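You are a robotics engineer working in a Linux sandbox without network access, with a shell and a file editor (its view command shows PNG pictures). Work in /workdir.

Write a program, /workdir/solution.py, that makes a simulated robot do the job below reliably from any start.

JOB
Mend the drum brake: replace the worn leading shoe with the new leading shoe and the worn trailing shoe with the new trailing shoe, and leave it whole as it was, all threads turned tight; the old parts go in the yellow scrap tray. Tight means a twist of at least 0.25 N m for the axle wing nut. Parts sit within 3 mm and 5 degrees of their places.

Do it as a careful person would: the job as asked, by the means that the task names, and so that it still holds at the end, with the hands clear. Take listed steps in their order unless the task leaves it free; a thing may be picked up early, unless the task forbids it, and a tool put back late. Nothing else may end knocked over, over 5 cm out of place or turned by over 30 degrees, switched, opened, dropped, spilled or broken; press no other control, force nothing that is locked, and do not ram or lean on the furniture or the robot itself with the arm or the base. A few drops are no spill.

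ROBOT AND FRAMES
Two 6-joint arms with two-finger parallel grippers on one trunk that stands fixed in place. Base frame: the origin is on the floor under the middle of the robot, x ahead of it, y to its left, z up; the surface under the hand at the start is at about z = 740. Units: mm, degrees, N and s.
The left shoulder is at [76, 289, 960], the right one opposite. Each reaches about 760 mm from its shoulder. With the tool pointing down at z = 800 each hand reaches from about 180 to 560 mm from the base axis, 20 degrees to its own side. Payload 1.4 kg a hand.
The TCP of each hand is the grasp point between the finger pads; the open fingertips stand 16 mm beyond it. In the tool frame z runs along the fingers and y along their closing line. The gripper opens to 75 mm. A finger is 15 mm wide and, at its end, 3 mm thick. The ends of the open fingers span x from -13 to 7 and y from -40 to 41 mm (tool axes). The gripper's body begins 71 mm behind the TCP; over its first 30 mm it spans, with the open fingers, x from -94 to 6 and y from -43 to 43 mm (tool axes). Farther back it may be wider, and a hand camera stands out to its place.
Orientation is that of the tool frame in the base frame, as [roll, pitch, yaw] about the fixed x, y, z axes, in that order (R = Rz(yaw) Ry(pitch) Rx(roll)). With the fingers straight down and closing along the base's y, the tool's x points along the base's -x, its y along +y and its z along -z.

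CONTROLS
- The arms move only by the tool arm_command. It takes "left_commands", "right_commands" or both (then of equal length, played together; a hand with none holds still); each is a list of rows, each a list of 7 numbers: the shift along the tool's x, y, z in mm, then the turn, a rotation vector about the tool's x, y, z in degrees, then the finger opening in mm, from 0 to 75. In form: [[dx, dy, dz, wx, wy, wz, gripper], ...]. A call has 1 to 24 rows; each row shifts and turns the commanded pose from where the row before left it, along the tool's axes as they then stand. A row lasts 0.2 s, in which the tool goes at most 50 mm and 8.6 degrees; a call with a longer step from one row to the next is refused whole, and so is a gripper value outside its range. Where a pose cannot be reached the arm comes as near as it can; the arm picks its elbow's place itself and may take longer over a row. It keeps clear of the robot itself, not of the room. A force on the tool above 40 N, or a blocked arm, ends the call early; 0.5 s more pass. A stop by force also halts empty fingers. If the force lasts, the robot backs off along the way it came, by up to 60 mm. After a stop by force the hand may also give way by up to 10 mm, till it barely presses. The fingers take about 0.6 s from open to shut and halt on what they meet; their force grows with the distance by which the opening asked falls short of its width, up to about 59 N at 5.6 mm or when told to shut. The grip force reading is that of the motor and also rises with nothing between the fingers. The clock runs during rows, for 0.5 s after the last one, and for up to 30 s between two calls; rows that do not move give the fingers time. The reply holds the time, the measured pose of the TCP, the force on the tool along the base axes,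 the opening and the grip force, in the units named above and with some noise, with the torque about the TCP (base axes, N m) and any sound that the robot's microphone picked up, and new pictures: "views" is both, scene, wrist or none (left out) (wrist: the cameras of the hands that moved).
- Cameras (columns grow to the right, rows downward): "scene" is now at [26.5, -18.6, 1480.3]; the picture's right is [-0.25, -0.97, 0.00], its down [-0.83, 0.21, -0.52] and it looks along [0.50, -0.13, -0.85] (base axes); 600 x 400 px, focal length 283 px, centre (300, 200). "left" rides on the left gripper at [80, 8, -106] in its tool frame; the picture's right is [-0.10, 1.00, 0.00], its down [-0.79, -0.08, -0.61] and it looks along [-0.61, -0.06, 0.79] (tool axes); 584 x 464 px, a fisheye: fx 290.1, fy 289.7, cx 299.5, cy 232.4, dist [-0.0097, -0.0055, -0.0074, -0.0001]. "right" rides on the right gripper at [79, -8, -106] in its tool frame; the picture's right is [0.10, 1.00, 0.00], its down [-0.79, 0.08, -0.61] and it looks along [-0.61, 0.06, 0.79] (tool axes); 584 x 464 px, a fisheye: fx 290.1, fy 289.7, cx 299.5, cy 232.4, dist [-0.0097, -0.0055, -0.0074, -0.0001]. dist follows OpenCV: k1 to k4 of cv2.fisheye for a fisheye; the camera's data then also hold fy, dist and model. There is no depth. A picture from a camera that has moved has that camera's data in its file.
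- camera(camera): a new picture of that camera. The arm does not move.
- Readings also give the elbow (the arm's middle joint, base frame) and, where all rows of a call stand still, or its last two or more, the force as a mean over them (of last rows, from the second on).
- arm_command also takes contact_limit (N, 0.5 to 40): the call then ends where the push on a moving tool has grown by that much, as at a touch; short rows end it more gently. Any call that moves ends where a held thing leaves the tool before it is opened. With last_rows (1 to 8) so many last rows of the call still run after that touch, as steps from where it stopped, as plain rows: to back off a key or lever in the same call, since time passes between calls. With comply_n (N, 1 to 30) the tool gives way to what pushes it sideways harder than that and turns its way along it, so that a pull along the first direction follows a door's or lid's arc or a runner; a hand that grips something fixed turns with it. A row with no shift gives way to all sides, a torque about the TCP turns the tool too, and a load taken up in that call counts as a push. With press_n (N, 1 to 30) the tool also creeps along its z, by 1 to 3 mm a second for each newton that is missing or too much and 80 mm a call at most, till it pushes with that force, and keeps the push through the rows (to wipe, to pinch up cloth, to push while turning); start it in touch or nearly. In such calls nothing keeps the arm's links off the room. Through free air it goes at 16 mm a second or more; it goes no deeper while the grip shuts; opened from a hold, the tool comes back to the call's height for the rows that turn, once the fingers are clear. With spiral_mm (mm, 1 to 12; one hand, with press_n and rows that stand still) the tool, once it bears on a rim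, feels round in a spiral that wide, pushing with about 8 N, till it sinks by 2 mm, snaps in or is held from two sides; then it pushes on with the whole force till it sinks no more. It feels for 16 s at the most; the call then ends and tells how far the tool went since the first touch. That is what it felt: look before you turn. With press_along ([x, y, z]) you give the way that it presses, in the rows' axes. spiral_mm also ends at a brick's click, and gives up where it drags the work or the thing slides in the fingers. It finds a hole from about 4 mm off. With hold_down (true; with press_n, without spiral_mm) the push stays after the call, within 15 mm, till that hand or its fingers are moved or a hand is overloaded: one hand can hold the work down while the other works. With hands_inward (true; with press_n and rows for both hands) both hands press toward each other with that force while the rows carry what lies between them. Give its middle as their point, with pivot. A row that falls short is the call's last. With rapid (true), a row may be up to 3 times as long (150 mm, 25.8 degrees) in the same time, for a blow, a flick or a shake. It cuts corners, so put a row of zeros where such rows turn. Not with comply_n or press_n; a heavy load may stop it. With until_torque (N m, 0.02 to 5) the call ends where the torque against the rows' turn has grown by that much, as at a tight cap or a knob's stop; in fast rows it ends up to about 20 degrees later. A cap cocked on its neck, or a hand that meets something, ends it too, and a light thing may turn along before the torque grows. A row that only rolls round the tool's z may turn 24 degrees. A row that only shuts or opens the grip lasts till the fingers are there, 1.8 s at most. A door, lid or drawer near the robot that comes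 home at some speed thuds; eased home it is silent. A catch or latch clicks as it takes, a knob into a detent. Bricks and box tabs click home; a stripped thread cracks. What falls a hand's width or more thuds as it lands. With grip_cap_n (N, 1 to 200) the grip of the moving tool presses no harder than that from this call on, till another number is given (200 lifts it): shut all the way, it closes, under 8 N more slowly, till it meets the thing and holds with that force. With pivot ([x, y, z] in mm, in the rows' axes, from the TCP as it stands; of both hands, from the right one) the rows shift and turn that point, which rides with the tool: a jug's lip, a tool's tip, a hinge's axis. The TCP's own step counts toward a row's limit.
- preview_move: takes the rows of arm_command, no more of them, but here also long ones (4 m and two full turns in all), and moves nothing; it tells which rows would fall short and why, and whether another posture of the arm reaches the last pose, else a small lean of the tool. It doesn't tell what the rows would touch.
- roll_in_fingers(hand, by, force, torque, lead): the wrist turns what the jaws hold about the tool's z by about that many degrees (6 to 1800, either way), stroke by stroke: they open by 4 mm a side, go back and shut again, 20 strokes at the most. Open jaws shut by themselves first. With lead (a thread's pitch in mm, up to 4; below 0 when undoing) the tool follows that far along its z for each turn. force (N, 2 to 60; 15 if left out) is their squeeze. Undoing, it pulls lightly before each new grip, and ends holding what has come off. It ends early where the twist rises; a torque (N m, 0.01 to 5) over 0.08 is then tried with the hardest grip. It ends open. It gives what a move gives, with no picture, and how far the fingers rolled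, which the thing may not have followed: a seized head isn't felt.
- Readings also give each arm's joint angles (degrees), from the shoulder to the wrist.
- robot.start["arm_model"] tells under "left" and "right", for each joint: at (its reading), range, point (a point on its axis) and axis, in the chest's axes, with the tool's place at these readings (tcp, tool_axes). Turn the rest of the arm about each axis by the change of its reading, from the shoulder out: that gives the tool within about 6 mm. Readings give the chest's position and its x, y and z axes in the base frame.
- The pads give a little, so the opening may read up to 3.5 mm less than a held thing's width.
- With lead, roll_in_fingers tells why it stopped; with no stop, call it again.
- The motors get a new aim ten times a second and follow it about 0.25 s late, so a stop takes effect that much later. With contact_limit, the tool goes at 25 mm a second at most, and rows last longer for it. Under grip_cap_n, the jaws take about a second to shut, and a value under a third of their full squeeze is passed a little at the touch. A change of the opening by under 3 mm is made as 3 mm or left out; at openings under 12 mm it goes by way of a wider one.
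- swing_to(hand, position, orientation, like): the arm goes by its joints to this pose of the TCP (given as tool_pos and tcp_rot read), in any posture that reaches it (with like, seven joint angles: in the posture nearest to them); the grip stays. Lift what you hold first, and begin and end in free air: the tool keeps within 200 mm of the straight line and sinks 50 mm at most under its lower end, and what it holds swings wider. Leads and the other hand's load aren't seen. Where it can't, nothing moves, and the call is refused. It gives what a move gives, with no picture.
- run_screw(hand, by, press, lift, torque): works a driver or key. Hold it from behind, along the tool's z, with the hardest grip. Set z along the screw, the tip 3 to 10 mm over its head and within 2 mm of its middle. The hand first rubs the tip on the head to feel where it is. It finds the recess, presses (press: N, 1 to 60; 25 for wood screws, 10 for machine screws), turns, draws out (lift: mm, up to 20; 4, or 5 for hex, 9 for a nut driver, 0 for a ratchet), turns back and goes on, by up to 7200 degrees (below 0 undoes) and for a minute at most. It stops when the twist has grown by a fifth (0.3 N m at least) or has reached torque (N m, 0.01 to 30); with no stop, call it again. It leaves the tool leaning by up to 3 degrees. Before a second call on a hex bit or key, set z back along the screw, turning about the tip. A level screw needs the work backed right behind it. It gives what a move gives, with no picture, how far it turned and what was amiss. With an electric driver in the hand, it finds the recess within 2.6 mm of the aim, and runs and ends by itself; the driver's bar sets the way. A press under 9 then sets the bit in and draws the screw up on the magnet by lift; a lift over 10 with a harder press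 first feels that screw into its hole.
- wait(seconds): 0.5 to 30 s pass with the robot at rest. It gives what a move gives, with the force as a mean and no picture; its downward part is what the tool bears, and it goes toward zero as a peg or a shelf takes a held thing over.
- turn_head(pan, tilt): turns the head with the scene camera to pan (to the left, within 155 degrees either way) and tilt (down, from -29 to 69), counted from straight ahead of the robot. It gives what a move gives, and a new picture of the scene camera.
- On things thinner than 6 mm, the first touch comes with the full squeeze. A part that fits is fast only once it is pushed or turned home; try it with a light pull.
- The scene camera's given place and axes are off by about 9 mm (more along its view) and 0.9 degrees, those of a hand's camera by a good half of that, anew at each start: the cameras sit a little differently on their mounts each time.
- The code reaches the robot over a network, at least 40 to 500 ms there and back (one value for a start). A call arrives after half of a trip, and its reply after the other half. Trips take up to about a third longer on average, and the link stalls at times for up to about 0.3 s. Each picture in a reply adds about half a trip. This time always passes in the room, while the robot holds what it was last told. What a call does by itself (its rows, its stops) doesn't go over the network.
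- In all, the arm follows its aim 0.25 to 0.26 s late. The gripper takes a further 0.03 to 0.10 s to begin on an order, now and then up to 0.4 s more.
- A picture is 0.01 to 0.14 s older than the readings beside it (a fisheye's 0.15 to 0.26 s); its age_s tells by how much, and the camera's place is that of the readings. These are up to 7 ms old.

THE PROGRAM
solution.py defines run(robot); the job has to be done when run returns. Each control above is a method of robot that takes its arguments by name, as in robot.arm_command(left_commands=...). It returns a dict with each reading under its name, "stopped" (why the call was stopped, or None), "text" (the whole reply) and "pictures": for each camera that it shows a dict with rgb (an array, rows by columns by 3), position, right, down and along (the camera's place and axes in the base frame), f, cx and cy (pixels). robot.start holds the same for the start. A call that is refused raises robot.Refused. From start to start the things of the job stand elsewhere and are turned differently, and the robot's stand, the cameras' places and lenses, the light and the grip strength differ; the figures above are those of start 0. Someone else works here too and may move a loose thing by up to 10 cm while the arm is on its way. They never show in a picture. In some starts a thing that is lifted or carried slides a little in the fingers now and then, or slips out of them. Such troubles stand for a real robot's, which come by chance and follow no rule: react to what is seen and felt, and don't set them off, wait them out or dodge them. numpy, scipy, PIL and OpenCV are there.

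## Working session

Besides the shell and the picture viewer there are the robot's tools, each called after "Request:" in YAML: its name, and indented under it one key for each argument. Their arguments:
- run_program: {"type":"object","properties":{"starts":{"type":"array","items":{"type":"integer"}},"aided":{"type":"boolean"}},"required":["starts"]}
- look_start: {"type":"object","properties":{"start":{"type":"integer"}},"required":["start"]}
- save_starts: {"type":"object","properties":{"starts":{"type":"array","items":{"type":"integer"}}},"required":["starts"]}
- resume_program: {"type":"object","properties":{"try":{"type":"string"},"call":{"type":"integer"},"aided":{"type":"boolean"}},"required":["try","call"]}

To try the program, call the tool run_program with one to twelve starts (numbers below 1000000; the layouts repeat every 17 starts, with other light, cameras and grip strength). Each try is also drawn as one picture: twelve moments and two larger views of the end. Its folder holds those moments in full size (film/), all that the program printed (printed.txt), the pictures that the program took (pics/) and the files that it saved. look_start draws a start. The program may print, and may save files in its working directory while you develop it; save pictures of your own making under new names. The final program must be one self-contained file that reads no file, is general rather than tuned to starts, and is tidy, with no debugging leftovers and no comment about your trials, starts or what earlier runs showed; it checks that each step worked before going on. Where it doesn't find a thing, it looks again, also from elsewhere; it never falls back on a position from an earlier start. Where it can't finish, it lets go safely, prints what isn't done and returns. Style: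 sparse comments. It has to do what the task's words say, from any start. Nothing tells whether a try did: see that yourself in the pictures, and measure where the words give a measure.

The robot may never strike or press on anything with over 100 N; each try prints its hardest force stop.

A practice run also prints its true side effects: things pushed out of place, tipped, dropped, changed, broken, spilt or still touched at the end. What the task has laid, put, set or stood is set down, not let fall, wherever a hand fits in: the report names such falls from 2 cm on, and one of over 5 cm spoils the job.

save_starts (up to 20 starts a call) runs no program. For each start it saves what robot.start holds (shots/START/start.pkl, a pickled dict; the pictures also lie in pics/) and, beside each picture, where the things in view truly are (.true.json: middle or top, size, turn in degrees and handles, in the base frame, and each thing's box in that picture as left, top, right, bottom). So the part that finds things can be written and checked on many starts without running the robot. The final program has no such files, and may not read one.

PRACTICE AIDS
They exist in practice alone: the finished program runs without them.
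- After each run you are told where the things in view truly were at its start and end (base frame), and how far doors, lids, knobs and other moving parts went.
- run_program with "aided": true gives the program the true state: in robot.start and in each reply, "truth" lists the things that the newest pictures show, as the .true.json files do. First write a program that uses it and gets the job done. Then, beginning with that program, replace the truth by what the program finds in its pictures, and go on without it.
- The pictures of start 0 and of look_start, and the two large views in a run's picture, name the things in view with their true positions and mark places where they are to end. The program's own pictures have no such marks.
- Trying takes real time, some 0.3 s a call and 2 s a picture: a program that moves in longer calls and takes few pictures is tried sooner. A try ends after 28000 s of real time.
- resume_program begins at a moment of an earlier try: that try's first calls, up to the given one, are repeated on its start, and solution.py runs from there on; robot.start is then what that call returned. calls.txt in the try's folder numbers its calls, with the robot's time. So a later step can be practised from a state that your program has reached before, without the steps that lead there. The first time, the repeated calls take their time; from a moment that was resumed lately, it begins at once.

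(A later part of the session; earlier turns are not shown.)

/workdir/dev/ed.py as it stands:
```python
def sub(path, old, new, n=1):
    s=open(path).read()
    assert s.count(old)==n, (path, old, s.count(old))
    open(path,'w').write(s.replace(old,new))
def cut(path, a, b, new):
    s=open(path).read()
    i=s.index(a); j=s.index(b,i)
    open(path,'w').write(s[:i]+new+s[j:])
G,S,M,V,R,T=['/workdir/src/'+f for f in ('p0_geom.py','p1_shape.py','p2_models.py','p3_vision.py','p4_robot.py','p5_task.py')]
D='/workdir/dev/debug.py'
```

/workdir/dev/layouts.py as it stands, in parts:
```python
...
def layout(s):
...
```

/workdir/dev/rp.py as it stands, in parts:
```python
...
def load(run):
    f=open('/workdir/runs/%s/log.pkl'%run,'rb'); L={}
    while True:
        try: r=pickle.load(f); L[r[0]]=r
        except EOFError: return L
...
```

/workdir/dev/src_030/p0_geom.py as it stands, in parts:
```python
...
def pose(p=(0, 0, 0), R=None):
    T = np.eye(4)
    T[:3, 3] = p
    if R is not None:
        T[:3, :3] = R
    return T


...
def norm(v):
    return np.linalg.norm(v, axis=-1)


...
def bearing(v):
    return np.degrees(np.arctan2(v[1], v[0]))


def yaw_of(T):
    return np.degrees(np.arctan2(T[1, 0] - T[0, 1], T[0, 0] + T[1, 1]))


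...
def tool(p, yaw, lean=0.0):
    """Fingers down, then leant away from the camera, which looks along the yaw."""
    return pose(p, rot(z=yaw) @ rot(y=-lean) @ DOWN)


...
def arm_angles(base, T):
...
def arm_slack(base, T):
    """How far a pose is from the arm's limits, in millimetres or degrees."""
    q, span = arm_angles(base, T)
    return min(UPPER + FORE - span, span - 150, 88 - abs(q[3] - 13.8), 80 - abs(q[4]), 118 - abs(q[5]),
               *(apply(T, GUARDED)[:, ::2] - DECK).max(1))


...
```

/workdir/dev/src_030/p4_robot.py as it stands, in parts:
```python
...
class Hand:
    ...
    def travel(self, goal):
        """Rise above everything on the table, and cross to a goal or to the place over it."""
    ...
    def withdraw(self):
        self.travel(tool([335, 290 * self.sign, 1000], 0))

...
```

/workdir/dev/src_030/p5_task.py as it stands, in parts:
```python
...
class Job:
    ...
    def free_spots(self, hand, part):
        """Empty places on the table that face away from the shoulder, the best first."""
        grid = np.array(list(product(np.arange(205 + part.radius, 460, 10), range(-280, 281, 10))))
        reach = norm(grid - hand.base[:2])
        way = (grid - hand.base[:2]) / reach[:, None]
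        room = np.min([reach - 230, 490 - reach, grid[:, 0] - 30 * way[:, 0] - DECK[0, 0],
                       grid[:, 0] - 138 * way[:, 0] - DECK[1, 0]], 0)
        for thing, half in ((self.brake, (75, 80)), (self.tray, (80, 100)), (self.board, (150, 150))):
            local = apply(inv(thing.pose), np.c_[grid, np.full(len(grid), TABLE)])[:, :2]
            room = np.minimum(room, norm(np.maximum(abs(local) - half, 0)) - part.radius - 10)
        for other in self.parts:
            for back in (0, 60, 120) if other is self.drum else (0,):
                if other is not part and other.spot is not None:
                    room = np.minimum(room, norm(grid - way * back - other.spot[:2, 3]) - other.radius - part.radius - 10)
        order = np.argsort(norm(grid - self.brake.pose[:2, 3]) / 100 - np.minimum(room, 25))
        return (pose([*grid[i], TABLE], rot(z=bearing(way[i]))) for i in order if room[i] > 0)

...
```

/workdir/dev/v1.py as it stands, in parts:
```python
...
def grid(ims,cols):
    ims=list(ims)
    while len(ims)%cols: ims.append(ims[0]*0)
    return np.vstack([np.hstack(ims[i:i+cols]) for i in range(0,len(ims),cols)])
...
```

```bash
cd /workdir; cat src/p3_vision.py; cat dev/debug.py dev/all.py dev/t2.py dev/sum.sh dev/layouts.py; cat /tmp/z.py
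```

```text
# ---------------------------------------------------------------- pictures

SURE = 0.6  # the part of its edges that must be found before a thing counts as seen


class Picture:
    def __init__(self, data):
        self.rgb = data['rgb']
        u, _, vt = np.linalg.svd(np.array([data['right'], data['down'], data['along']], float).T)
        self.place = pose(data['position'], u @ vt)
        self.f = np.array([data['f'], data.get('fy', data['f'])])
        self.centre = np.array([data['cx'], data['cy']])
        self.dist = np.r_[np.asarray(data['dist'])[::-1], 1] if 'dist' in data else None
        soft = cv2.GaussianBlur(self.rgb.astype(np.float32), (0, 0), 0.7)
        log = 100 * np.log(soft + 25)
        colour = cv2.GaussianBlur(log[..., :1] - log[..., :0:-1], (0, 0), 0.6) * [0.8, 1.2]
        grey = soft.mean(2)
        self.channels = np.dstack([100 * np.sqrt(grey / np.percentile(grey, 75) + 0.1) * 1.6, colour]).astype(np.float32)
        light = self.channels[..., 0]
        self.spots = cv2.GaussianBlur(light, (0, 0), 2.6) - cv2.GaussianBlur(light, (0, 0), 0.9)

    def project(self, Q):
        r = norm(Q[..., :2]) + 1e-9
        angle = np.arctan2(r, Q[..., 2])
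        out = np.tan(np.minimum(angle, 1.5)) if self.dist is None else angle * np.polyval(self.dist, angle ** 2)
        return Q[..., :2] * (out / r)[..., None] * self.f + self.centre

    def ray(self, uv):
        m = (uv - self.centre) / self.f
        r = norm(m) + 1e-9
        angle = np.arctan(r)
        for _ in range(0 if self.dist is None else 10):
            angle = r / np.polyval(self.dist, angle ** 2)
        return np.concatenate([m * (np.sin(angle) / r)[..., None], np.cos(angle)[..., None]], -1)

    def shows(self, uv, margin=4):
        inside = ((uv > margin) & (uv < np.array(self.rgb.shape[1::-1]) - 1 - margin)).all(-1)
        return inside if self.dist is None else inside & (norm(uv - self.centre) < 295)

    def edges(self, shape, M, others=()):
        """The shape's edge points in view, with their pixels and inward normals; M is its pose in the camera."""
        P, T, kind = shape.seen_from(inv(M)[:3, 3])
        Q = apply(M, P)
        uv = self.project(Q)
        ok = self.shows(uv)
        for other, N in others:
            ok &= ~other.hides(apply(inv(N), Q), inv(N)[:3, 3], 1.0)
        t = self.project(apply(M, P + 0.1 * T)) - uv
        n = t[:, ::-1] * [1, -1] / (norm(t)[:, None] + 1e-12)
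        return P[ok], kind[ok], uv[ok], n[ok]

    def sample(self, image, uv):
        uv = uv.astype(np.float32)
        return cv2.remap(image, uv[..., 0], uv[..., 1], cv2.INTER_LINEAR, borderMode=cv2.BORDER_REPLICATE)

    def match(self, kind, uv, n, reach):
        """For each point the distance along its normal to the best edge of its kind, and that edge's strength."""
        t = np.arange(-reach - 1, reach + 1.1, 0.5)
        line = uv[:, None] + n[:, None] * t[:, None]
        across = n[:, None, ::-1] * [1, -1]
        profile = sum(self.sample(self.channels, line + k * across) for k in (-1, 0, 1)) / 3
        g = contrast(profile[:, 2:] - profile[:, :-2], kind[:, None])
        t = t[2:-2]
        peak = (g[:, 1:-1] >= g[:, :-2]) & (g[:, 1:-1] > g[:, 2:]) & (g[:, 1:-1] > 0)
        k = (peak * np.sqrt(abs(g[:, 1:-1])) * np.exp(-(t / reach) ** 2)).argmax(1)
        i = np.arange(len(k))
        offset = t[k] + 0.5 * vertex(g[i, k], g[i, k + 1], g[i, k + 2])
        strength = g[i, k + 1] * peak[i, k]
        dot = np.flatnonzero(kind == DOT)
        if len(dot):
            t = np.arange(-np.ceil(reach) - 1, reach + 1.1)
            grid = np.stack(np.meshgrid(t, t), -1).reshape(-1, 2)
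            g = self.sample(self.spots, np.round(uv[dot])[:, None] + grid)
            k = np.where(abs(grid).max(1) < t[-1], g, -99).argmax(1)
            i = np.arange(len(k))
            fine = np.stack([vertex(g[i, k - s], g[i, k], g[i, k + s]) for s in (1, len(t))], 1)
            offset[dot] = ((np.round(uv[dot]) + grid[k] + fine - uv[dot]) * n[dot]).sum(1)
            strength[dot] = g[i, k] * (abs(fine).max(1) <= 0.5)
        return offset, strength


def vertex(a, b, c):
    return np.clip(0.5 * (a - c) / np.minimum(a - 2 * b + c, -1e-6), -1, 1)


def contrast(step, kind):
    light, warm, red = np.moveaxis(step, -1, 0)
    return np.select([kind == k for k in (ANY, LIGHT, DARK, BLUE, WARM, RED)],
                     [np.hypot(light, warm), light, -light, -warm, warm, red], 0)


class Fit:
    """A shape's pose in the camera, refined from a start and weighed against a prior."""

    def __init__(self, pics, shape, start, prior, spread, others=(), reaches=(6, 4, 3, 2, 2)):
        M, weight = start, np.linalg.inv(spread)
        self.pose, self.info, self.support, self.share = M, np.zeros((6, 6)), 0.0, 0.0
        for reach in reaches:
            P, kind, uv, n = pics[0].edges(shape, M, others)
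            if len(P) < 20:
                return
            offset, strength = np.hstack([pic.match(kind, uv, n, reach) for pic in pics])
            P, uv, n = (np.tile(a, (len(pics), 1)) for a in (P, uv, n))
            trust = np.clip((strength - 1) / 5, 0, 1)

            def miss(N):
                return ((pics[0].project(apply(N, P)) - uv) * n).sum(1) - offset

            for _ in range(3):
                r = miss(M)
                J = np.array([miss(nudged(M, 0.01 * e)) - r for e in np.eye(6)]).T / 0.01
                w = trust / (1 + (r / (0.3 * reach)) ** 2) ** 2
                self.info = J.T @ (J * w[:, None])
                M = nudged(M, -np.linalg.solve(self.info + weight, J.T @ (w * r) + weight @ between(prior, M)))
        self.pose, self.share = M, len(P) / len(shape.seen_from(inv(M)[:3, 3])[0])
        self.support = float(np.mean((strength > 1.8) & (abs(miss(M)) < 0.9)))


def scan(pic, shape, starts, radius, others=(), keep=3, least=20):
    """The best of the given poses, each slid across the picture by up to radius pixels."""
    slopes = [cv2.GaussianBlur(cv2.Sobel(pic.channels, cv2.CV_32F, *o) / 8, (0, 0), 1) for o in ((1, 0), (0, 1))]
    maps, found, radius = {}, [], int(radius)

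    def evidence(kind, k):
        if (kind, k) not in maps:
            c, s = polar(1, k * 22.5)
            g = contrast(c * slopes[0] + s * slopes[1], kind) - abs(contrast(c * slopes[1] - s * slopes[0], kind))
            if kind == DOT:
                g = pic.spots
            g = cv2.dilate(np.clip(g, 0, 4).astype(np.float32), np.ones((3, 3)))
            maps[kind, k] = np.pad(cv2.GaussianBlur(g, (0, 0), 1), radius)
        return maps[kind, k]

    for M in starts:
        P, kind, uv, n = pic.edges(shape, M, others)
        if len(P) < least:
            continue
        score = np.zeros((radius + 1, radius + 1), np.float32)
        picked = np.unique(np.linspace(0, len(P) - 1, 250).astype(int))
        sector = np.round(np.arctan2(n[:, 1], n[:, 0]) * 8 / np.pi).astype(int) % 16 * (kind < DOT)
        for i in picked:
            x, y = np.round(uv[i]).astype(int)
            score += evidence(kind[i], sector[i])[y:y + 2 * radius + 1:2, x:x + 2 * radius + 1:2]
        y, x = np.unravel_index(score.argmax(), score.shape)
        a, b = pic.ray(uv.mean(0)), pic.ray(uv.mean(0) + [2 * x - radius, 2 * y - radius])
        found.append((score[y, x] / max(len(picked), 40), pose(R=rot(*np.degrees(np.cross(a, b)))) @ M))
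    return [M for _, M in sorted(found, key=lambda f: -f[0])[:keep]]


def variants(M, turns=(0,), depths=(1,)):
    return [pose(M[:3, 3] * d, M[:3, :3] @ rot(z=a)) for a in turns for d in depths]


def best_fit(pic, shape, prior, spread, others, radius, tries):
    starts = [prior] + scan(pic, shape, tries, radius, others)
    return max((Fit([pic], shape, M, prior, spread, others) for M in starts), key=lambda f: f.support)


def search(pic, camera, thing, areas, turns, others=(), share=0.8):
    """Where a thing lies in one of the areas, each a point on a level surface and a reach from it, or None."""
    eye, origin, spread = inv(camera), camera[:3, 3], np.diag([100, 100, 100, 25, 25, 64])

    def lying(p, yaw=0):
        return eye @ pose(p, rot(z=yaw))

    def polish(shape, M, rest):
        tries = [N @ rest for N in variants(M, range(-15, 16, 3), (0.97, 1, 1.03))]
        return best_fit(pic, shape, M @ rest, spread, others, 8, tries)

    def genuine(fit):
        return not thing.twin or polish(thing.twin, fit.pose, np.eye(4)).support <= fit.support

    fits = []
    for (centre, reach), rest in product(areas, thing.rests):
        step = 55 * norm(origin - centre) / pic.f[0]
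        axis = np.linspace(-reach, reach, 2 * int(np.ceil(2 * reach / step)) + 1)[1::2]
        places = [p for p in centre + list(product(axis, axis, [0])) if pic.shows(pic.project(apply(eye, p)))]
        full = len(thing.shape.seen_from(inv(lying(centre) @ rest)[:3, 3])[0])
        hints = []
        for M in scan(pic, thing.shape, [lying(p, a) @ rest for p in places for a in turns], 40, others, 40, 0.4 * full):
            T = camera @ M @ inv(rest)
            p = origin + (T[:3, 3] - origin) * (centre[2] - origin[2]) / (T[2, 3] - origin[2])
            if len(hints) < 8 and all(norm(p - q) > 15 or abs(wrap(yaw_of(T) - a)) > 25 for q, a in hints):
                hints.append((p, yaw_of(T)))
                fits.append(polish(thing.shape, lying(*hints[-1]), rest))
    fits.sort(key=lambda fit: -fit.support)
    return next((camera @ fit.pose for fit in fits if fit.support > SURE and fit.share > share and genuine(fit)), None)




# ================================================================ development hooks
import pickle, time, os, traceback
np.set_printoptions(precision=1, suppress=True, linewidth=200)
_n = [0]
_last = {}
CALLS = [0]
ROBOT = [None]


def note(*args):
    print('   ', *[round(float(a), 2) if isinstance(a, float) else between(np.eye(4), a) if np.shape(a) == (4, 4) else a for a in args], '@%d' % CALLS[0])


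def overlay(pic, shape, M, others=(), tag=''):
    P, kind, uv, n = pic.edges(shape, M, others)
    lo, hi = (uv.min(0), uv.max(0)) if len(P) else (np.zeros(2), np.array([584, 464]))
    size = max(120, (hi - lo).max() + 50)
    sc = 560 / size
    o = (lo + hi) / 2 - size / 2
    im = cv2.warpAffine(pic.rgb, np.array([[sc, 0, -o[0] * sc], [0, sc, -o[1] * sc]]), (560, 560), flags=cv2.INTER_CUBIC)
    im = np.clip(im * (200 / max(np.percentile(im, 97), 60)), 0, 255).astype(np.uint8)
    if len(P):
        off, st = pic.match(kind, uv, n, 2)
        for p, g in zip(uv, (st > 1.8) & (abs(off) < 0.9)):
            cv2.circle(im, tuple(np.round((p - o) * sc * 16).astype(int)), 15, (0, 255, 0) if g else (255, 0, 0), -1, cv2.LINE_AA, 4)
    im = np.ascontiguousarray(im[::-1, ::-1, ::-1])
    cv2.putText(im, tag, (4, 30), 0, 0.45, (0, 255, 255), 1)
    return im


_best = best_fit


def best_fit(pic, shape, prior, spread, others=(), *a, **kw):
    fit = _best(pic, shape, prior, spread, others, *a, **kw)
    _last.update(fit=fit, pic=pic, shape=shape, prior=prior, spread=spread, others=others)
    return fit


def _report(kind, hand, name, T=None):
    fit = _last['fit']
    _n[0] += 1
    tag = '%d %s %s %s sup %.2f sh %.2f d %s' % (_n[0], hand.side[0], kind, name, fit.support, fit.share, between(_last['prior'], fit.pose))
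    print('  ', tag, *(() if T is None else ('at', T[:3, 3] - [0, 0, TABLE], rotvec(T[:3, :3]))), '@%d' % CALLS[0])
    cv2.imwrite('ov%03d.jpg' % _n[0], overlay(_last['pic'], _last['shape'], fit.pose, _last['others'], tag))


def _wrap(cls, name, after):
    f = getattr(cls, name)

    def g(*a, **kw):
        r = f(*a, **kw)
        after(r, *a)
        return r
    setattr(cls, name, g)


_wrap(Hand, 'locate', lambda r, h, thing, *a: _report('see' if r else 'MISS', h, thing.name, thing.pose))
_wrap(Hand, 'inspect', lambda r, h, *a: _report('held' if r else 'NOTHELD', h, h.held.name, h.pose @ h.in_hand))
_wrap(Job, 'measure', lambda r, job, h, part, *a: _report('meas', h, part.name))
_wrap(Hand, 'calibrate', lambda r, h, *a: note('cal', h.side, r, h.mount[:3, 3]))
_wrap(Job, 'choose', lambda r, *a: note('lean', round(180 - tilt_of(r))))
_wrap(Job, 'lift', lambda r, job, h, *a: note('width', h.width))
_search = search


def search(pic, camera, thing, *a, **kw):
    t = time.time()
    T = _search(pic, camera, thing, *a, **kw)
    note('search', thing.name, T if T is not None else 'NONE', '%.0fs' % (time.time() - t))
    return T


class Spy:
    def __init__(self, robot):
        self._r = robot
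        self.truth = {t['name']: t for t in robot.start.get('truth', [])}
        self.start, self.t = robot.start, 0

    def __getattr__(self, name):
        f = getattr(self._r, name)
        if name == 'Refused':
            return f

        def call(**kw):
            rep = f(**kw)
            CALLS[0] += 1
            self.t = rep.get('t', self.t)
            pickle.dump((CALLS[0], name, kw, {k: v for k, v in rep.items() if k != 'pictures'}), open('log.pkl', 'ab'))
            self.truth.update({t['name']: t for t in rep.get('truth', [])})
            self.last = rep
            extra = {k: v for k, v in rep.items() if v is not None and not k.startswith(('left_', 'right_', 'chest', 'head', 'stopped in')) and k not in ('text', 't', 'truth', 'pictures', 'taken', 'stops so far') and 'joints allow' not in k}
            if extra:
                print('  !! call', CALLS[0], name, extra)
            return rep
        return call


def tr(*names):
    for k, t in ROBOT[0].truth.items():
        if any(n in k for n in names) and 'centre' in t:
            print('    truth', t['name'], t['centre'], 'yaw', t['yaw'], 'tilt', t['tilt'], t['foot_top_z'])


def objects(job):
    return [job, job.belief, *job.hands, job.brake, job.tray, job.board, job.nut, job.drum, job.spring, *job.shoes]


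def save(job, k):
    obs = objects(job)

    class P(pickle.Pickler):
        def persistent_id(self, o):
            return next((i for i, x in enumerate(obs) if x is o), None)
    skip = ('robot', 'shape', 'twin', 'picture', 'reply', 'rests', 'radius', 'weight', 'play', 'period', 'holds', 'slide', 'squeeze', 'topple')
    with open('st%02d_%d.pkl' % (k, CALLS[0]), 'wb') as f:
        P(f).dump([{a: v for a, v in o.__dict__.items() if a not in skip} for o in obs])


def upgrade(job):
    """Bring a state saved by an older version up to date."""
    if hasattr(job, 'spots'):
        for part, T in job.spots.items():
            yaw = bearing(T[:3, 3] - job.near.base) - (job.azimuth(job.near, job.brake) if part is job.drum else 0)
            part.spot = T @ pose(R=rot(z=yaw))
        for side in (-1, 1):
            job.worn[side].spot = job.tray_spot(side)
            job.new[side].spot = job.new[side].origin @ pose([0, 10 * side, -8.8]) if job.new[side].origin is not None else None
        del job.spots


def begin(robot):
    """Returns the job and the first step to do."""
    robot = ROBOT[0] = Spy(robot)
    if robot.start['t'] < 1:
        return Job(robot), 0
    path = open('/workdir/dev/resume.txt').read().strip()
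    robot.start = pickle.load(open('/workdir/shots/0/start.pkl', 'rb'))
    job = Job(robot)
    obs = objects(job)

    class U(pickle.Unpickler):
        def persistent_load(self, i):
            return obs[i]
    for o, d in zip(obs, U(open(path, 'rb')).load()):
        o.__dict__.update(d)
    upgrade(job)
    job.dress()
    k, CALLS[0] = map(int, path.split('/st')[-1][:-4].split('_'))
    rep = robot.wait(seconds=0.5)
    for h in job.hands:
        h.note(rep)
    return job, k


def play(job, first, last=99):
    for k, (name, step) in list(enumerate(job.steps()))[first:last]:
        print('STEP', k, name, '@%d' % CALLS[0], 't %.0f' % ROBOT[0].t)
        try:
            job.attempt(step) if hasattr(job, 'attempt') else step()
        except (Trouble, Mishap) as e:
            print('FAILED', k, name, repr(e), '@%d' % CALLS[0])
            job.let_go()
            return False
        save(job, k + 1)
    return True


def run(robot):
    job, first = begin(robot)
    play(job, first, int(open('/workdir/dev/last.txt').read()))
    tr('')


def run(robot):
    job, first = begin(robot)
    job.find(job.use(job.near), job.spring)
    play(job, first, first + 1)
    tr('')
#!/bin/bash
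# short digest of a run's printed.txt
for d in "$@"; do echo "=== $d $(grep -E ' cal ' $d/printed.txt | awk '{printf "%s ",$3}')"; grep -E "STEP|!!|MISHAP|FAILED|MISS|NOTHELD|NONE|height|stray|place [^0]|place 0 [^0]|seat|slide|Trace|Error|search .*@[0-9]{3}" $d/printed.txt | grep -v "torque grew" | sed "s/arm_command {'stopped': 'stopped in//; s/; the commanded pose.*//; s/, approached as far as the arm can//; s/^\(STEP [0-9]*\) .*@\([0-9]*\).*/\1@\2/; s/ @[0-9]*$//" | cut -c1-130 | sed 's/^ *//' | uniq | head -${N:-70} | tr '\n' ';' | sed 's/  */ /g; s/\[ /[/g; s/height /h/g; s/slide /sl/g; s/STEP /|/g'; echo; awk '/ sup /{for(i=1;i<=NF;i++) if($i=="sup" && $(i+1)<0.6) printf "%s:%s %s %s %s; ", $1,$3,$4,$(i+1),$NF}' $d/printed.txt; echo; done
exec(open('/workdir/dev/rp.py').read())
import time
def layout(s):
    class Rb: pass
    rb=Rb(); rb.start=pickle.load(open('/workdir/shots/%d/start.pkl'%s,'rb')); job=Job(rb)
    tru={}
    for f in glob.glob('/workdir/shots/%d/pics/*.true.json'%s):
        d=json.load(open(f)); d=d if isinstance(d,list) else next(v for v in d.values() if isinstance(v,list))
        tru.update({t['name']:t for t in d})
    for th,n in ((job.brake,'brake back plate'),(job.tray,'yellow scrap tray'),(job.board,'brake parts board')):
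        if n not in tru: return None
        th.put(pose([*tru[n]['centre'][:2],TABLE],rot(z=tru[n]['yaw']+90)),1)
    job.near=min(job.hands,key=lambda h: norm(job.brake.pose[:3,3]-h.base))
    for side,shoe in job.new.items():
        shoe.put(job.board.pose@pose([-69,-57+15.5*side,17.8]),1)
        shoe.spot=shoe.pose@pose([0,10*side,-8.8]); job.worn[side].spot=job.tray_spot(side)
    for part in (job.drum,job.spring,job.nut): part.spot=next(job.free_spots(job.near,part),None)
    job.drum.spot=job.drum.spot@pose(R=rot(z=-job.azimuth(job.near,job.brake)))
    return job
exec(open('/workdir/dev/layouts.py').read())
def note(*a): OUT.append(a[1:3])
for s in range(17):
    job=layout(s)
    if job is None: print(s,'?'); continue
    hand=job.near; OUT=[]; az=job.azimuth(hand,job.brake)
    if any(p.spot is None for p in job.parts): print(s,'NO ROOM'); continue
    G={job.nut:(job.nut_grasp(0,20),45),job.drum:(pinch([0,0,43],az,20,4.6),75),job.spring:(pinch([0,0,-4.2],0,20,1),56)}
    for part,(g,o) in G.items():
        hand.opening=o
        _,P=job.resting_place(hand,part,[g]); part.put(P,1); job.dress()
    G[job.spring]=(pinch([HOLE[0],0,-2.8],0,20,4),75)
    ok=[]
    for part in (job.spring,job.drum,job.nut):
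        for lean in (20,26,32):
            g={job.nut:job.nut_grasp(0,lean),job.drum:pinch([0,0,43],az,lean,4.6),job.spring:pinch([HOLE[0],0,-2.8],0,lean,4)}[part]
            hand.opening=G[part][1]; ok.append(int(job.fits(hand,part,part.pose@g)))
    for side,shoe in job.new.items():
        job.left.opening=21; yaw=0.7*job.azimuth(job.left,job.brake)
        ok+=[int(job.fits(job.left,shoe,shoe.pose@pinch([*polar(47.9,yaw+90*side),1.5],yaw,lean,5.5))) for lean in (20,32,44)]
    lean=[]
    try:
        lean=[round(180-tilt_of(job.choose(hand,f,job.brake.pose@raised(h,up)))) for f,h,up in ((lambda l:pinch([HOLE[0],0,-2.8],0,l,4),job.spring.home,25),(lambda l:pinch([0,0,43],az,l,4.6),job.drum.home,85),(partial(job.nut_grasp,0),job.nut.home@pose(R=rot(z=az+30)),25))]
    except Trouble: pass
    hand.opening=75; S=job.roomy_spot(hand,job.spring)
    print(s,hand.side[0],[p.spot[:2,3].round() for p in (job.drum,job.spring,job.nut)],OUT[:3],''.join(map(str,ok)),lean,'roomy',S is not job.spring.spot)
```

```bash
cd /workdir; ls runs | tail -14; cat dev/rp.py; cat dev/last.txt; python3 /tmp/z.py; grep -n -B6 -A6 -m1 "other arm" runs/030_start210/printed.txt | cut -c1-400
```

```text
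028_start109
029_start1
030_start206
030_start209
030_start210
030_start211
030_start212
030_start214
030_start215
030_start216
030_start217
030_start218
030_start219
030_start220
"""Offline replay: exec this with SRC set; replay(run, state_file, hooks) reruns the program on logged replies."""
import pickle, os, json, glob, sys
SRC = globals().get('SRC', '/workdir/src')
exec(''.join(open(f).read() for f in sorted(glob.glob(SRC + '/p*.py'))))
exec(open('/workdir/dev/debug.py').read())
from PIL import Image
os.makedirs('/tmp/rp', exist_ok=True)
def load(run):
    f=open('/workdir/runs/%s/log.pkl'%run,'rb'); L={}
    while True:
        try: r=pickle.load(f); L[r[0]]=r
        except EOFError: return L
def loadpic(p):
    d=json.load(open(p[:-4]+'.json')); d['rgb']=np.array(Image.open(p).convert('RGB')); return d
class End(Exception): pass
class Replay:
    class Refused(Exception): pass
    def __init__(self, run, call):
        self.L, self.c = load(run), call
        files=sorted(glob.glob('/workdir/runs/%s/pics/*.png'%run), key=lambda f:int(os.path.basename(f).split('_')[0]))
        files=[f for f in files if not os.path.basename(f).startswith('000')]
        self.files=dict(zip([c for c in self.L if self.L[c][1] in('camera','turn_head')], files))
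        self.start=pickle.load(open('/workdir/shots/0/start.pkl','rb'))
    def __getattr__(self, name):
        def call(**kw):
            self.c+=1; CALLS[0]=self.c
            if self.c not in self.L: raise End()
            _,n,k,rep=self.L[self.c]
            if n!=name: raise End('diverged at %d'%self.c)
            rep=dict(rep)
            if self.c in self.files: rep['pictures']={kw.get('camera','scene'):loadpic(self.files[self.c])}
            return rep
        return call
def restore(run, k):
    path=glob.glob('/workdir/runs/%s/st%02d_*.pkl'%(run,k))[0]
    call=int(path[:-4].split('_')[-1])
    robot=Replay(run,call); robot.t=0; ROBOT[0]=robot; CALLS[0]=call
    job=Job(robot); obs=objects(job)
    class U(pickle.Unpickler):
        def persistent_load(self,i): return obs[i]
    for o,d in zip(obs,U(open(path,'rb')).load()): o.__dict__.update(d)
    (upgrade(job) if 'src_027' not in SRC else None); job.dress(); os.chdir('/tmp/rp')
    return job
99
0 r [array([319.,  10.]), array([ 343., -130.]), array([ 373., -230.])] [(0, 0), (0, 0), (0, 0)] 111111111111111 [20, 20, 20] roomy True
1 l [array([349., -10.]), array([333., 120.]), array([ 273., -120.])] [(0, 0), (0, 0), (0, 0)] 111111111111111 [20, 22, 22] roomy True
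2 l [array([349.,  70.]), array([ 283., -110.]), array([343., 190.])] [(0, 0), (0, 0), (0, 0)] 111111111111111 [20, 20, 20] roomy True
3 r [array([329., -80.]), array([283., 110.]), array([ 333., -200.])] [(0, 0), (0, 0), (0, 0)] 111111111111111 [20, 20, 20] roomy True
4 r [array([329., -90.]), array([ 353., -230.]), array([293., 100.])] [(0, 0), (0, 0), (0, 0)] 111111111111111 [20, 20, 20] roomy True
5 l [array([319.,  40.]), array([343., 170.]), array([343., 260.])] [(0, 0), (0, 0), (0, 0)] 111111111111111 [20, 20, 20] roomy True
6 l [array([329.,  50.]), array([ 273., -120.]), array([343., 170.])] [(0, 0), (0, 0), (0, 0)] 111111111111111 [20, 20, 20] roomy True
7 r [array([339., -60.]), array([ 343., -200.]), array([283., 110.])] [(0, 0), (0, 0), (0, 0)] 111111111111111 [20, 20, 20] roomy True
8 l [array([309.,  20.]), array([343., 150.]), array([343., 240.])] [(0, 0), (0, 0), (0, 0)] 111111111111111 [20, 20, 20] roomy True
9 l [array([339.,  10.]), array([333., 140.]), array([ 273., -120.])] [(0, 0), (0, 0), (0, 0)] 111111111111111 [20, 22, 20] roomy True
10 l [array([329.,  40.]), array([333., 170.]), array([ 273., -120.])] [(0, 0), (0, 0), (0, 0)] 111111111111111 [20, 20, 20] roomy True
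11 l [array([349.,  50.]), array([ 283., -110.]), array([373., 180.])] [(0, 0), (0, 0), (0, 0)] 111111111111111 [20, 20, 20] roomy True
12 l [array([339., -20.]), array([353., 130.]), array([343., 230.])] [(0, 0), (0, 0), (0, 0)] 111111111111111 [20, 20, 20] roomy True
13 l [array([339.,  40.]), array([ 273., -120.]), array([333., 160.])] [(0, 0), (0, 0), (0, 0)] 111111111111111 [20, 22, 20] roomy True
14 l [array([309.,  10.]), array([333., 140.]), array([343., 230.])] [(0, 0), (0, 0), (0, 0)] 111111111111111 [20, 20, 20] roomy True
15 r [array([319., -50.]), array([ 333., -180.]), array([273., 120.])] [(0, 0), (0, 0), (0, 0)] 111111111111111 [20, 20, 20] roomy True
16 l [array([349.,  70.]), array([ 283., -110.]), array([343., 190.])] [(0, 0), (0, 0), (0, 0)] 111111111111111 [20, 20, 20] roomy True
86-   37 l see brake sup 0.80 sh 0.96 d [1.1 3.4 0.1 0.2 0.1 0.3] at [500.5  31.9  -0. ] [-0.1 -0.1 -4.3] @202
87-   38 l see brake sup 0.77 sh 0.96 d [-0.7 -1.   0.6 -0.1 -0.1 -0.1] at [500.3  31.8  -0. ] [-0.1 -0.1 -4.2] @207
88-   39 l held spring sup 0.67 sh 0.85 d [-2.  -0.7  0.5 -2.3 -0.1 -0.7] at [496.8  32.9  67.3] [-1.4 -0.8 -5.5] @213
89-    width 44.9 @213
90-    slide [-3.8 -0.1 -2.7 -1.6  0.8 -0.7] @213
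91-    place 0 0 6.39 -60.55 @213
92:  !! call 215 arm_command {'left hand out of reach, approached as far as the arm can': 'row 1 (row 1: the arm would meet the other arm; short by 10.0 mm and 0.0 degrees)'}
93-  !! call 216 arm_command {'left hand out of reach, approached as far as the arm can': 'row 1 (row 1: the arm would meet the other arm; short by 27.0 mm and 1.0 degrees)'}
94-  !! call 217 arm_command {'left hand out of reach, approached as far as the arm can': 'row 1 (row 1: the arm would meet the other arm; short by 28.0 mm and 1.0 degrees)'}
95-  !! call 218 arm_command {'left hand out of reach, approached as far as the arm can': 'row 1 (row 1: the arm would meet the other arm; short by 28.0 mm and 1.0 degrees)'}
96-  !! call 219 arm_command {'left hand out of reach, approached as far as the arm can': 'row 1 (row 1: the arm would meet the other arm; short by 28.0 mm and 1.0 degrees)'}
97-  !! call 220 arm_command {'left hand out of reach, approached as far as the arm can': 'row 1 (row 1: the arm would meet the other arm; short by 28.0 mm and 1.0 degrees)'}
98-  !! call 221 arm_command {'left hand out of reach, approached as far as the arm can': 'row 1 (row 1: the arm would meet the other arm; short by 29.0 mm and 1.0 degrees)'}
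```

```bash
cd /workdir; cat > /tmp/a.py <<'E'
exec(open('/workdir/dev/rp.py').read())
L=load('030_start210')
for c in range(213,220):
    _,n,k,r=L[c]
    print(c,n,len(k.get('left_commands',[])),r['left_tool_pos'],r['left_tcp_rot'],r['right_tool_pos'],r['left_elbow'],r['right_elbow'],[v for kk,v in r.items() if 'reach' in kk])
base=np.array([60,-300,960.])
for p in ([335,-290,1000],[335,-340,1000],[335,-340,1050],[300,-340,1080],[260,-340,1050],[400,-330,1080],[420,-330,1120],[380,-330,1150]):
    for lean in (0,15,30):
        T=tool(p,bearing(np.array(p)-base),lean); print(p,lean,round(arm_slack(base,T),1),arm_angles(base,T)[0])
E
python3 /tmp/a.py; cat dev/t3.py
```

```text
def run(robot):
    job, first = begin(robot)
    job.clear()
    rng = np.random.default_rng(0)
    for hand in job.hands:
        n = 0
        while n < 110:
            lean = rng.choice([rng.uniform(-68, -50), rng.uniform(50, 70), rng.uniform(-40, 45)])
            T = tool([rng.uniform(240, 430), hand.sign * rng.uniform(-130, 300), 800 if abs(lean) > 46 else 757], rng.uniform(-180, 180), lean)
            if not 3 < hand.slack(T) < 20:
                continue
            n += 1
            top = raised(T, 130)
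            line = [blend(hand.pose, top, t) for t in np.linspace(0, 1, 17)[1:]]
            joints = np.linspace(hand.angles, hand.angles_for(top), 17)[1:]
            poses = [arm_pose(hand.base, hand.aim)] + [pose(A[:3, 3], arm_pose(hand.base, q)[:3, :3]) for A, q in zip(line, joints)] + stages(top, T, 20, 5)
            rows = [[*map(float, between(A, B)), 70.0] for A, B in zip(poses, poses[1:])]
            r = ROBOT[0]._r.preview_move(**{hand.side + '_commands': rows})
            if n == 1:
                print(r)
            if 'short' in r['text'] and 'row' in r['text']:
                print(hand.side, 'lean %.0f' % lean, apply(T, GUARDED)[:, ::2].ravel().round(), T[1, 3].round(), arm_angles(hand.base, T), 'top slack %.0f' % hand.slack(top), r['text'][:260].replace('\n', ' | '))Traceback (most recent call last):
  File "/tmp/a.py", line 5, in <module>
    print(c,n,len(k.get('left_commands',[])),r['left_tool_pos'],r['left_tcp_rot'],r['right_tool_pos'],r['left_elbow'],r['right_elbow'],[v for kk,v in r.items() if 'reach' in kk])
                                             ~^^^^^^^^^^^^^^^^^
KeyError: 'left_tool_pos'
```

View /workdir/start0/pics/000_scene.png

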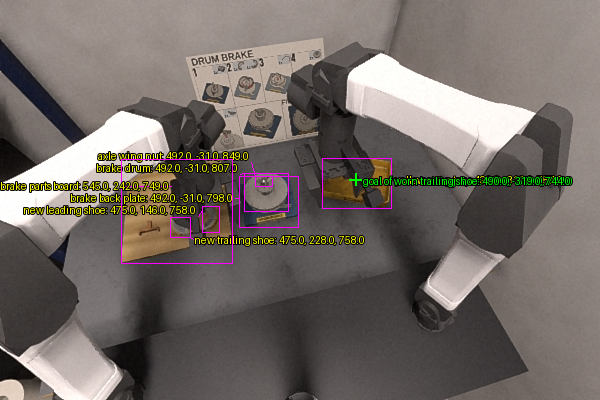

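```bash
cd /workdir; cat > /tmp/a.py <<'E'
exec(open('/workdir/dev/rp.py').read())
L=load('030_start210')
for c in range(213,220):
    _,n,k,r=L[c]
    if 'left_tool_pos' in r: print(c,n,len(k.get('left_commands',[])),r['left_tool_pos'],r['left_tcp_rot'],r['right_tool_pos'],r['left_elbow'],r['right_elbow'],[v for kk,v in r.items() if 'reach' in kk])
base=np.array([60,-300,960.])
for p in ([335,-290,1000],[335,-340,1000],[335,-340,1050],[300,-340,1080],[260,-340,1050],[400,-330,1080],[420,-330,1120],[380,-330,1150]):
    for lean in (0,15,30):
        T=tool(p,bearing(np.array(p)-base),lean); print(p,lean,round(arm_slack(base,T),1),arm_angles(base,T)[0])
E
python3 /tmp/a.py
```

```text
214 arm_command 15 [286.9, -116.9, 916.9] [175.8, 7.5, 117.3] [338.0, -290.0, 1000.2] [170.0, 85.0, 1104.0] [132.0, -296.9, 1219.1] []
215 arm_command 10 [287.6, -115.6, 905.8] [175.8, 6.7, 117.4] [338.0, -290.0, 1000.2] [170.0, 85.0, 1104.0] [132.0, -296.9, 1219.1] ['row 1 (row 1: the arm would meet the other arm; short by 10.0 mm and 0.0 degrees)']
216 arm_command 10 [286.7, -116.2, 905.9] [175.8, 6.7, 117.3] [338.0, -290.0, 1000.2] [170.0, 85.0, 1104.0] [132.0, -296.9, 1219.1] ['row 1 (row 1: the arm would meet the other arm; short by 27.0 mm and 1.0 degrees)']
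217 arm_command 10 [286.7, -116.2, 906.0] [175.8, 6.7, 117.3] [338.0, -290.0, 1000.2] [170.0, 85.0, 1104.0] [132.0, -296.9, 1219.1] ['row 1 (row 1: the arm would meet the other arm; short by 28.0 mm and 1.0 degrees)']
218 arm_command 10 [286.7, -116.2, 906.0] [175.8, 6.8, 117.3] [338.0, -290.0, 1000.2] [170.0, 85.0, 1104.0] [132.0, -296.9, 1219.1] ['row 1 (row 1: the arm would meet the other arm; short by 28.0 mm and 1.0 degrees)']
219 arm_command 10 [286.8, -116.2, 906.0] [175.8, 6.8, 117.3] [338.0, -290.0, 1000.2] [170.0, 85.0, 1104.0] [132.0, -296.9, 1219.1] ['row 1 (row 1: the arm would meet the other arm; short by 28.0 mm and 1.0 degrees)']
[335, -290, 1000] 0 7.1 [ 2.1 10.4 74.9 94.7 -0.   0. ]
[335, -290, 1000] 15 22.2 [ 2.1 -3.5 88.9 79.6 -0.   0. ]
[335, -290, 1000] 30 37.7 [  2.1 -17.3 103.2  64.1  -0.    0. ]
[335, -340, 1000] 0 7.0 [-8.3 11.  74.1 94.8 -0.   0. ]
[335, -340, 1000] 15 22.3 [-8.3 -2.9 88.4 79.5  0.  -0. ]
[335, -340, 1000] 30 37.9 [ -8.3 -16.7 102.8  63.9  -0.    0. ]
[335, -340, 1050] 0 -5.1 [ -8.3  13.3  59.8 106.9  -0.    0. ]
[335, -340, 1050] 15 10.8 [-8.3 -0.9 74.9 91.   0.  -0. ]
[335, -340, 1050] 30 26.8 [ -8.3 -14.9  90.   75.   -0.    0. ]
[300, -340, 1080] 0 -11.2 [ -9.5   7.6  59.3 113.   -0.    0. ]
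[300, -340, 1080] 15 3.2 [-9.5 -6.  72.4 98.6 -0.   0. ]
[300, -340, 1080] 30 18.0 [ -9.5 -19.8  86.   83.8  -0.    0. ]
[260, -340, 1050] 0 -3.6 [-11.3  -3.3  78.  105.4  -0.    0. ]
[260, -340, 1050] 15 8.2 [-11.3 -16.5  87.9  93.6  -0.    0. ]
[260, -340, 1050] 30 20.4 [-11.3 -30.3  98.8  81.4  -0.    0. ]
[400, -330, 1080] 0 -26.4 [ -5.   39.2  12.6 128.2  -0.   -0. ]
[400, -330, 1080] 15 0.9 [ -5.   16.4  47.6 100.9   0.   -0. ]
[400, -330, 1080] 30 21.8 [-5.   0.5 69.6 80.   0.  -0. ]
[420, -330, 1120] 0 -39.3 [ -4.8  43.9   0.  136.1  -0.    0. ]
[420, -330, 1120] 15 -22.7 [ -4.8  36.7   3.8 124.5  -0.    0. ]
[420, -330, 1120] 30 10.9 [-4.8  9.3 49.8 90.9  0.  -0. ]
[380, -330, 1150] 0 -39.5 [ -5.4  38.7   0.  141.3  -0.   -0. ]
[380, -330, 1150] 15 -30.2 [ -5.4  33.    0.  132.    0.   -0. ]
[380, -330, 1150] 30 3.3 [-5.4  4.8 46.7 98.5  0.  -0. ]
```

```bash
cd /workdir; cat > /tmp/e.py <<'E'
exec(open('/workdir/dev/ed.py').read())
sub(T,"""range(-280, 281, 10))))
        reach =""","""hand.sign * np.arange(-130, 301, 10))))
        reach =""")
sub(T,"""order = np.argsort(norm(grid - self.brake.pose[:2, 3]) / 100 - np.minimum(room, 25))""",
"""order = np.argsort(norm(grid - self.brake.pose[:2, 3]) / 100 - np.minimum(room, 25) + 15 * (hand.sign * grid[:, 1] < -60))""")
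sub(R,"self.travel(tool([335, 290 * self.sign, 1000], 0))","self.travel(tool([320, 335 * self.sign, 1010], 0, 10))")
E
python3 /tmp/e.py; python3 /tmp/z.py; python3 - <<'E'
exec(open('/workdir/dev/layouts.py').read())
for s in range(17):
    j=layout(s); print(s,[ (t.name,t.pose[:2,3].round(),round(yaw_of(t.pose))) for t in (j.brake,j.tray,j.board)])
E
```

```text
0 r [array([319.,  10.]), array([ 343., -130.]), array([ 373., -230.])] [(0, 0), (0, 0), (0, 0)] 111111111111111 [20, 20, 20] roomy True
1 l [array([349., -10.]), array([333., 120.]), array([343., 210.])] [(0, 0), (0, 0), (0, 0)] 111111111111111 [20, 22, 22] roomy True
2 l [array([349.,  70.]), array([283., -60.]), array([343., 190.])] [(0, 0), (0, 0), (0, 0)] 111111111111111 [20, 20, 20] roomy True
3 r [array([329., -80.]), array([273.,  60.]), array([ 333., -200.])] [(0, 0), (0, 0), (0, 0)] 111111111111111 [20, 20, 20] roomy True
4 r [array([329., -90.]), array([ 353., -230.]), array([283.,  60.])] [(0, 0), (0, 0), (0, 0)] 111111111111111 [20, 20, 20] roomy True
5 l [array([319.,  40.]), array([343., 170.]), array([343., 260.])] [(0, 0), (0, 0), (0, 0)] 111111111111111 [20, 20, 20] roomy True
6 l [array([329.,  50.]), array([333., 180.]), array([343., 270.])] [(0, 0), (0, 0), (0, 0)] 111111111111111 [20, 20, 20] roomy True
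7 r [array([339., -60.]), array([ 343., -200.]), array([ 353., -300.])] [(0, 0), (0, 0), (0, 0)] 111111111111111 [20, 20, 20] roomy True
8 l [array([309.,  20.]), array([343., 150.]), array([343., 240.])] [(0, 0), (0, 0), (0, 0)] 111111111111111 [20, 20, 20] roomy True
9 l [array([339.,  10.]), array([333., 140.]), array([343., 230.])] [(0, 0), (0, 0), (0, 0)] 111111111111111 [20, 22, 20] roomy True
10 l [array([329.,  40.]), array([333., 170.]), array([343., 260.])] [(0, 0), (0, 0), (0, 0)] 111111111111111 [20, 20, 20] roomy True
11 l [array([349.,  50.]), array([343., 190.]), array([283., -60.])] [(0, 0), (0, 0), (0, 0)] 111111111111111 [20, 20, 20] roomy True
12 l [array([339., -20.]), array([353., 130.]), array([343., 230.])] [(0, 0), (0, 0), (0, 0)] 111111111111111 [20, 20, 20] roomy True
13 l [array([339.,  40.]), array([333., 170.]), array([343., 260.])] [(0, 0), (0, 0), (0, 0)] 111111111111111 [20, 22, 20] roomy True
14 l [array([309.,  10.]), array([333., 140.]), array([343., 230.])] [(0, 0), (0, 0), (0, 0)] 111111111111111 [20, 20, 20] roomy True
15 r [array([319., -50.]), array([ 333., -180.]), array([ 343., -270.])] [(0, 0), (0, 0), (0, 0)] 111111111111111 [20, 20, 20] roomy True
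16 l [array([349.,  70.]), array([283., -60.]), array([343., 190.])] [(0, 0), (0, 0), (0, 0)] 111111111111111 [20, 20, 20] roomy True
0 [('brake', array([492., -31.]), -2), ('tray', array([ 490., -319.]), -27), ('board', array([545., 242.]), 0)]
1 [('brake', array([521.,  19.]), 6), ('tray', array([ 480., -281.]), 22), ('board', array([545., 292.]), 0)]
2 [('brake', array([530.,  68.]), 2), ('tray', array([ 493., -240.]), -12), ('board', array([549., 356.]), -1)]
3 [('brake', array([506., -80.]), -1), ('tray', array([ 436., -314.]), -14), ('board', array([549., 240.]), -1)]
4 [('brake', array([503., -84.]), 4), ('tray', array([ 515., -297.]), 4), ('board', array([547., 198.]), 1)]
5 [('brake', array([492.,  64.]), 5), ('tray', array([ 536., -204.]), 12), ('board', array([549., 362.]), 0)]
6 [('brake', array([503.,  36.]), -4), ('tray', array([ 475., -240.]), -12), ('board', array([545., 342.]), 0)]
7 [('brake', array([512., -91.]), -13), ('tray', array([ 487., -315.]), -1), ('board', array([550., 211.]), 1)]
8 [('brake', array([485.,  77.]), 0), ('tray', array([ 435., -164.]), -17), ('board', array([545., 342.]), 0)]
9 [('brake', array([514.,  13.]), 2), ('tray', array([ 542., -283.]), 24), ('board', array([545., 292.]), 0)]
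10 [('brake', array([502.,  67.]), 4), ('tray', array([ 491., -244.]), 9), ('board', array([545., 342.]), 0)]
11 [('brake', array([520.,  93.]), 6), ('tray', array([ 525., -167.]), 38), ('board', array([545., 392.]), 0)]
12 [('brake', array([508.,  35.]), 9), ('tray', array([ 468., -204.]), -25), ('board', array([551., 355.]), -1)]
13 [('brake', array([512.,  18.]), -5), ('tray', array([ 467., -282.]), 31), ('board', array([545., 292.]), 0)]
14 [('brake', array([485.,  27.]), 0), ('tray', array([ 444., -267.]), -30), ('board', array([545., 292.]), 0)]
15 [('brake', array([495., -56.]), 4), ('tray', array([ 481., -296.]), 12), ('board', array([545., 242.]), 0)]
16 [('brake', array([524.,  70.]), 4), ('tray', array([ 487., -157.]), -11), ('board', array([545., 342.]), 0)]
```

```bash
cd /workdir; grep -n -E "STEP 1|STEP 2|STEP 10|STEP 11|place|stray|MISS|search nut|see nut|held nut|MISHAP" runs/030_start212/printed.txt | cut -c1-200; grep -i -E "moved|someone|side eff" runs/030_start212/*.txt | head
```

```text
17:STEP 1 take off the nut @22 t 62
70:   29 l held nut sup 0.74 sh 0.82 d [-1.  -0.3 -0.4 -1.7 -0.7  0.4] at [492.3  72.7 125. ] [-1.4 -0.8 18.4] @163
72:    place 0 0 18.49 -14.24 @163
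73:   30 l held nut sup 0.70 sh 0.81 d [-0.4 -0.   0.2  1.8  1.5 -0.8] at [343.  229.5  24.5] [  2.    1.3 -14.5] @167
74:   31 l MISS nut sup 0.56 sh 1.00 d [-1.5 -1.1 -8.9 -0.4  1.1 -5.5] at [343. 230.   0.] [  0.    0.  -13.9] @173
75:    search nut [338.2 229.4 730.2  -2.1   1.1 -12.2] 13s @176
76:    search nut NONE 10s @180
77:    search nut [330.1 318.  727.3   0.9  -3.9 168.8] 14s @183
78:    search nut [334.7 317.9 727.3  -1.7  -0.4 169.6] 9s @187
79:   32 l see nut sup 0.74 sh 1.00 d [ 0.5  0.   1.3 -0.2 -0.   0. ] at [334.3 317.9 -12. ] [ -1.7  -0.6 169.6] @187
80:STEP 2 take off the drum @187 t 428
87:    place 0 0 19.84 -49.49 @203
97:    place 0 0 7.56 -29.94 @230
100:    MISHAP the spring has slid in the fingers @240
215:STEP 10 put on the nut @474 t 914
217:    place 0 -180 20.72 -103.89 @474
218:    stray 32 [336.5 323.9 756.4 127.6 105.8 -22.5] 20.0 -100.63 @474
219:   113 l see nut sup 0.82 sh 1.00 d [ 6.8  5.1  5.4  0.3 -1.7  0.1] at [332.9 319.4  -6.5] [ -0.4  -1.2 169.5] @477
220:   114 l see nut sup 0.75 sh 1.00 d [-0.7  0.   1.8  0.3 -0.3 -0.1] at [333.1 319.4  -5.9] [ -0.2  -0.7 169.5] @481
221:   115 l held nut sup 0.73 sh 0.83 d [ 0.6 -0.7  0.5  0.1 -0.2 -0.8] at [330.9 319.9  21. ] [  0.3  -0.5 168.8] @490
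223:    place 0 -180 20.58 -103.19 @490
224:   116 l held nut sup 0.70 sh 0.85 d [-0.1 -0.5  0.4  0.   1.2  1.9] at [345.1 229.7  21.8] [ -2.1   0.3 167.9] @494
225:   117 l see nut sup 0.75 sh 1.00 d [-3.  -0.5 -4.8  0.2  0.1 -0.9] at [344.6 229.9  -1.5] [  0.1   0.3 165.3] @500
226:    MISHAP the nut does not lie right @500
228:   118 l see nut sup 0.81 sh 1.01 d [ 0.7 -1.9 -0.9  0.1 -0.9 -0.7] at [344.5 229.8  -1.4] [  1.2   0.7 164.7] @505
229:   119 l see nut sup 0.67 sh 1.01 d [-1.   0.6  0.2 -0.  -0.3 -0. ] at [344.5 229.8  -1.4] [  1.4   0.8 164.6] @509
230:   120 l held nut sup 0.69 sh 0.81 d [-0.1 -0.5  0.2 -1.   2.  -0.3] at [345.  230.9  17.3] [ -1.8  -0.4 164.4] @515
233:   121 l held nut sup 0.73 sh 0.82 d [ 0.4  0.5 -0.   1.8 -0.2 -1. ] at [496.6  74.3 152. ] [  -0.1   -3.6 -178.5] @518
235:   123 l held nut sup 0.71 sh 0.83 d [-0.7  0.3 -0.1  1.1 -0.7  0.3] at [495.1  74.3 129.6] [  -1.3   -1.7 -177.2] @521
238:   125 l held nut sup 0.64 sh 0.84 d [-3.6  0.8 -2.9  1.9  0.4  0.6] at [496.3  72.4 119.8] [   0.5   -4.3 -176.7] @530
242:   127 l held nut sup 0.75 sh 0.83 d [ 0.4 -0.6  0.3 -0.7  0.4  0.1] at [494.8  72.7 108.5] [   0.8    0.7 -177.6] @539
248:STEP 11 tighten the nut @544 t 1027
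314:STEP 12 take the hands away @692 t 1398
```

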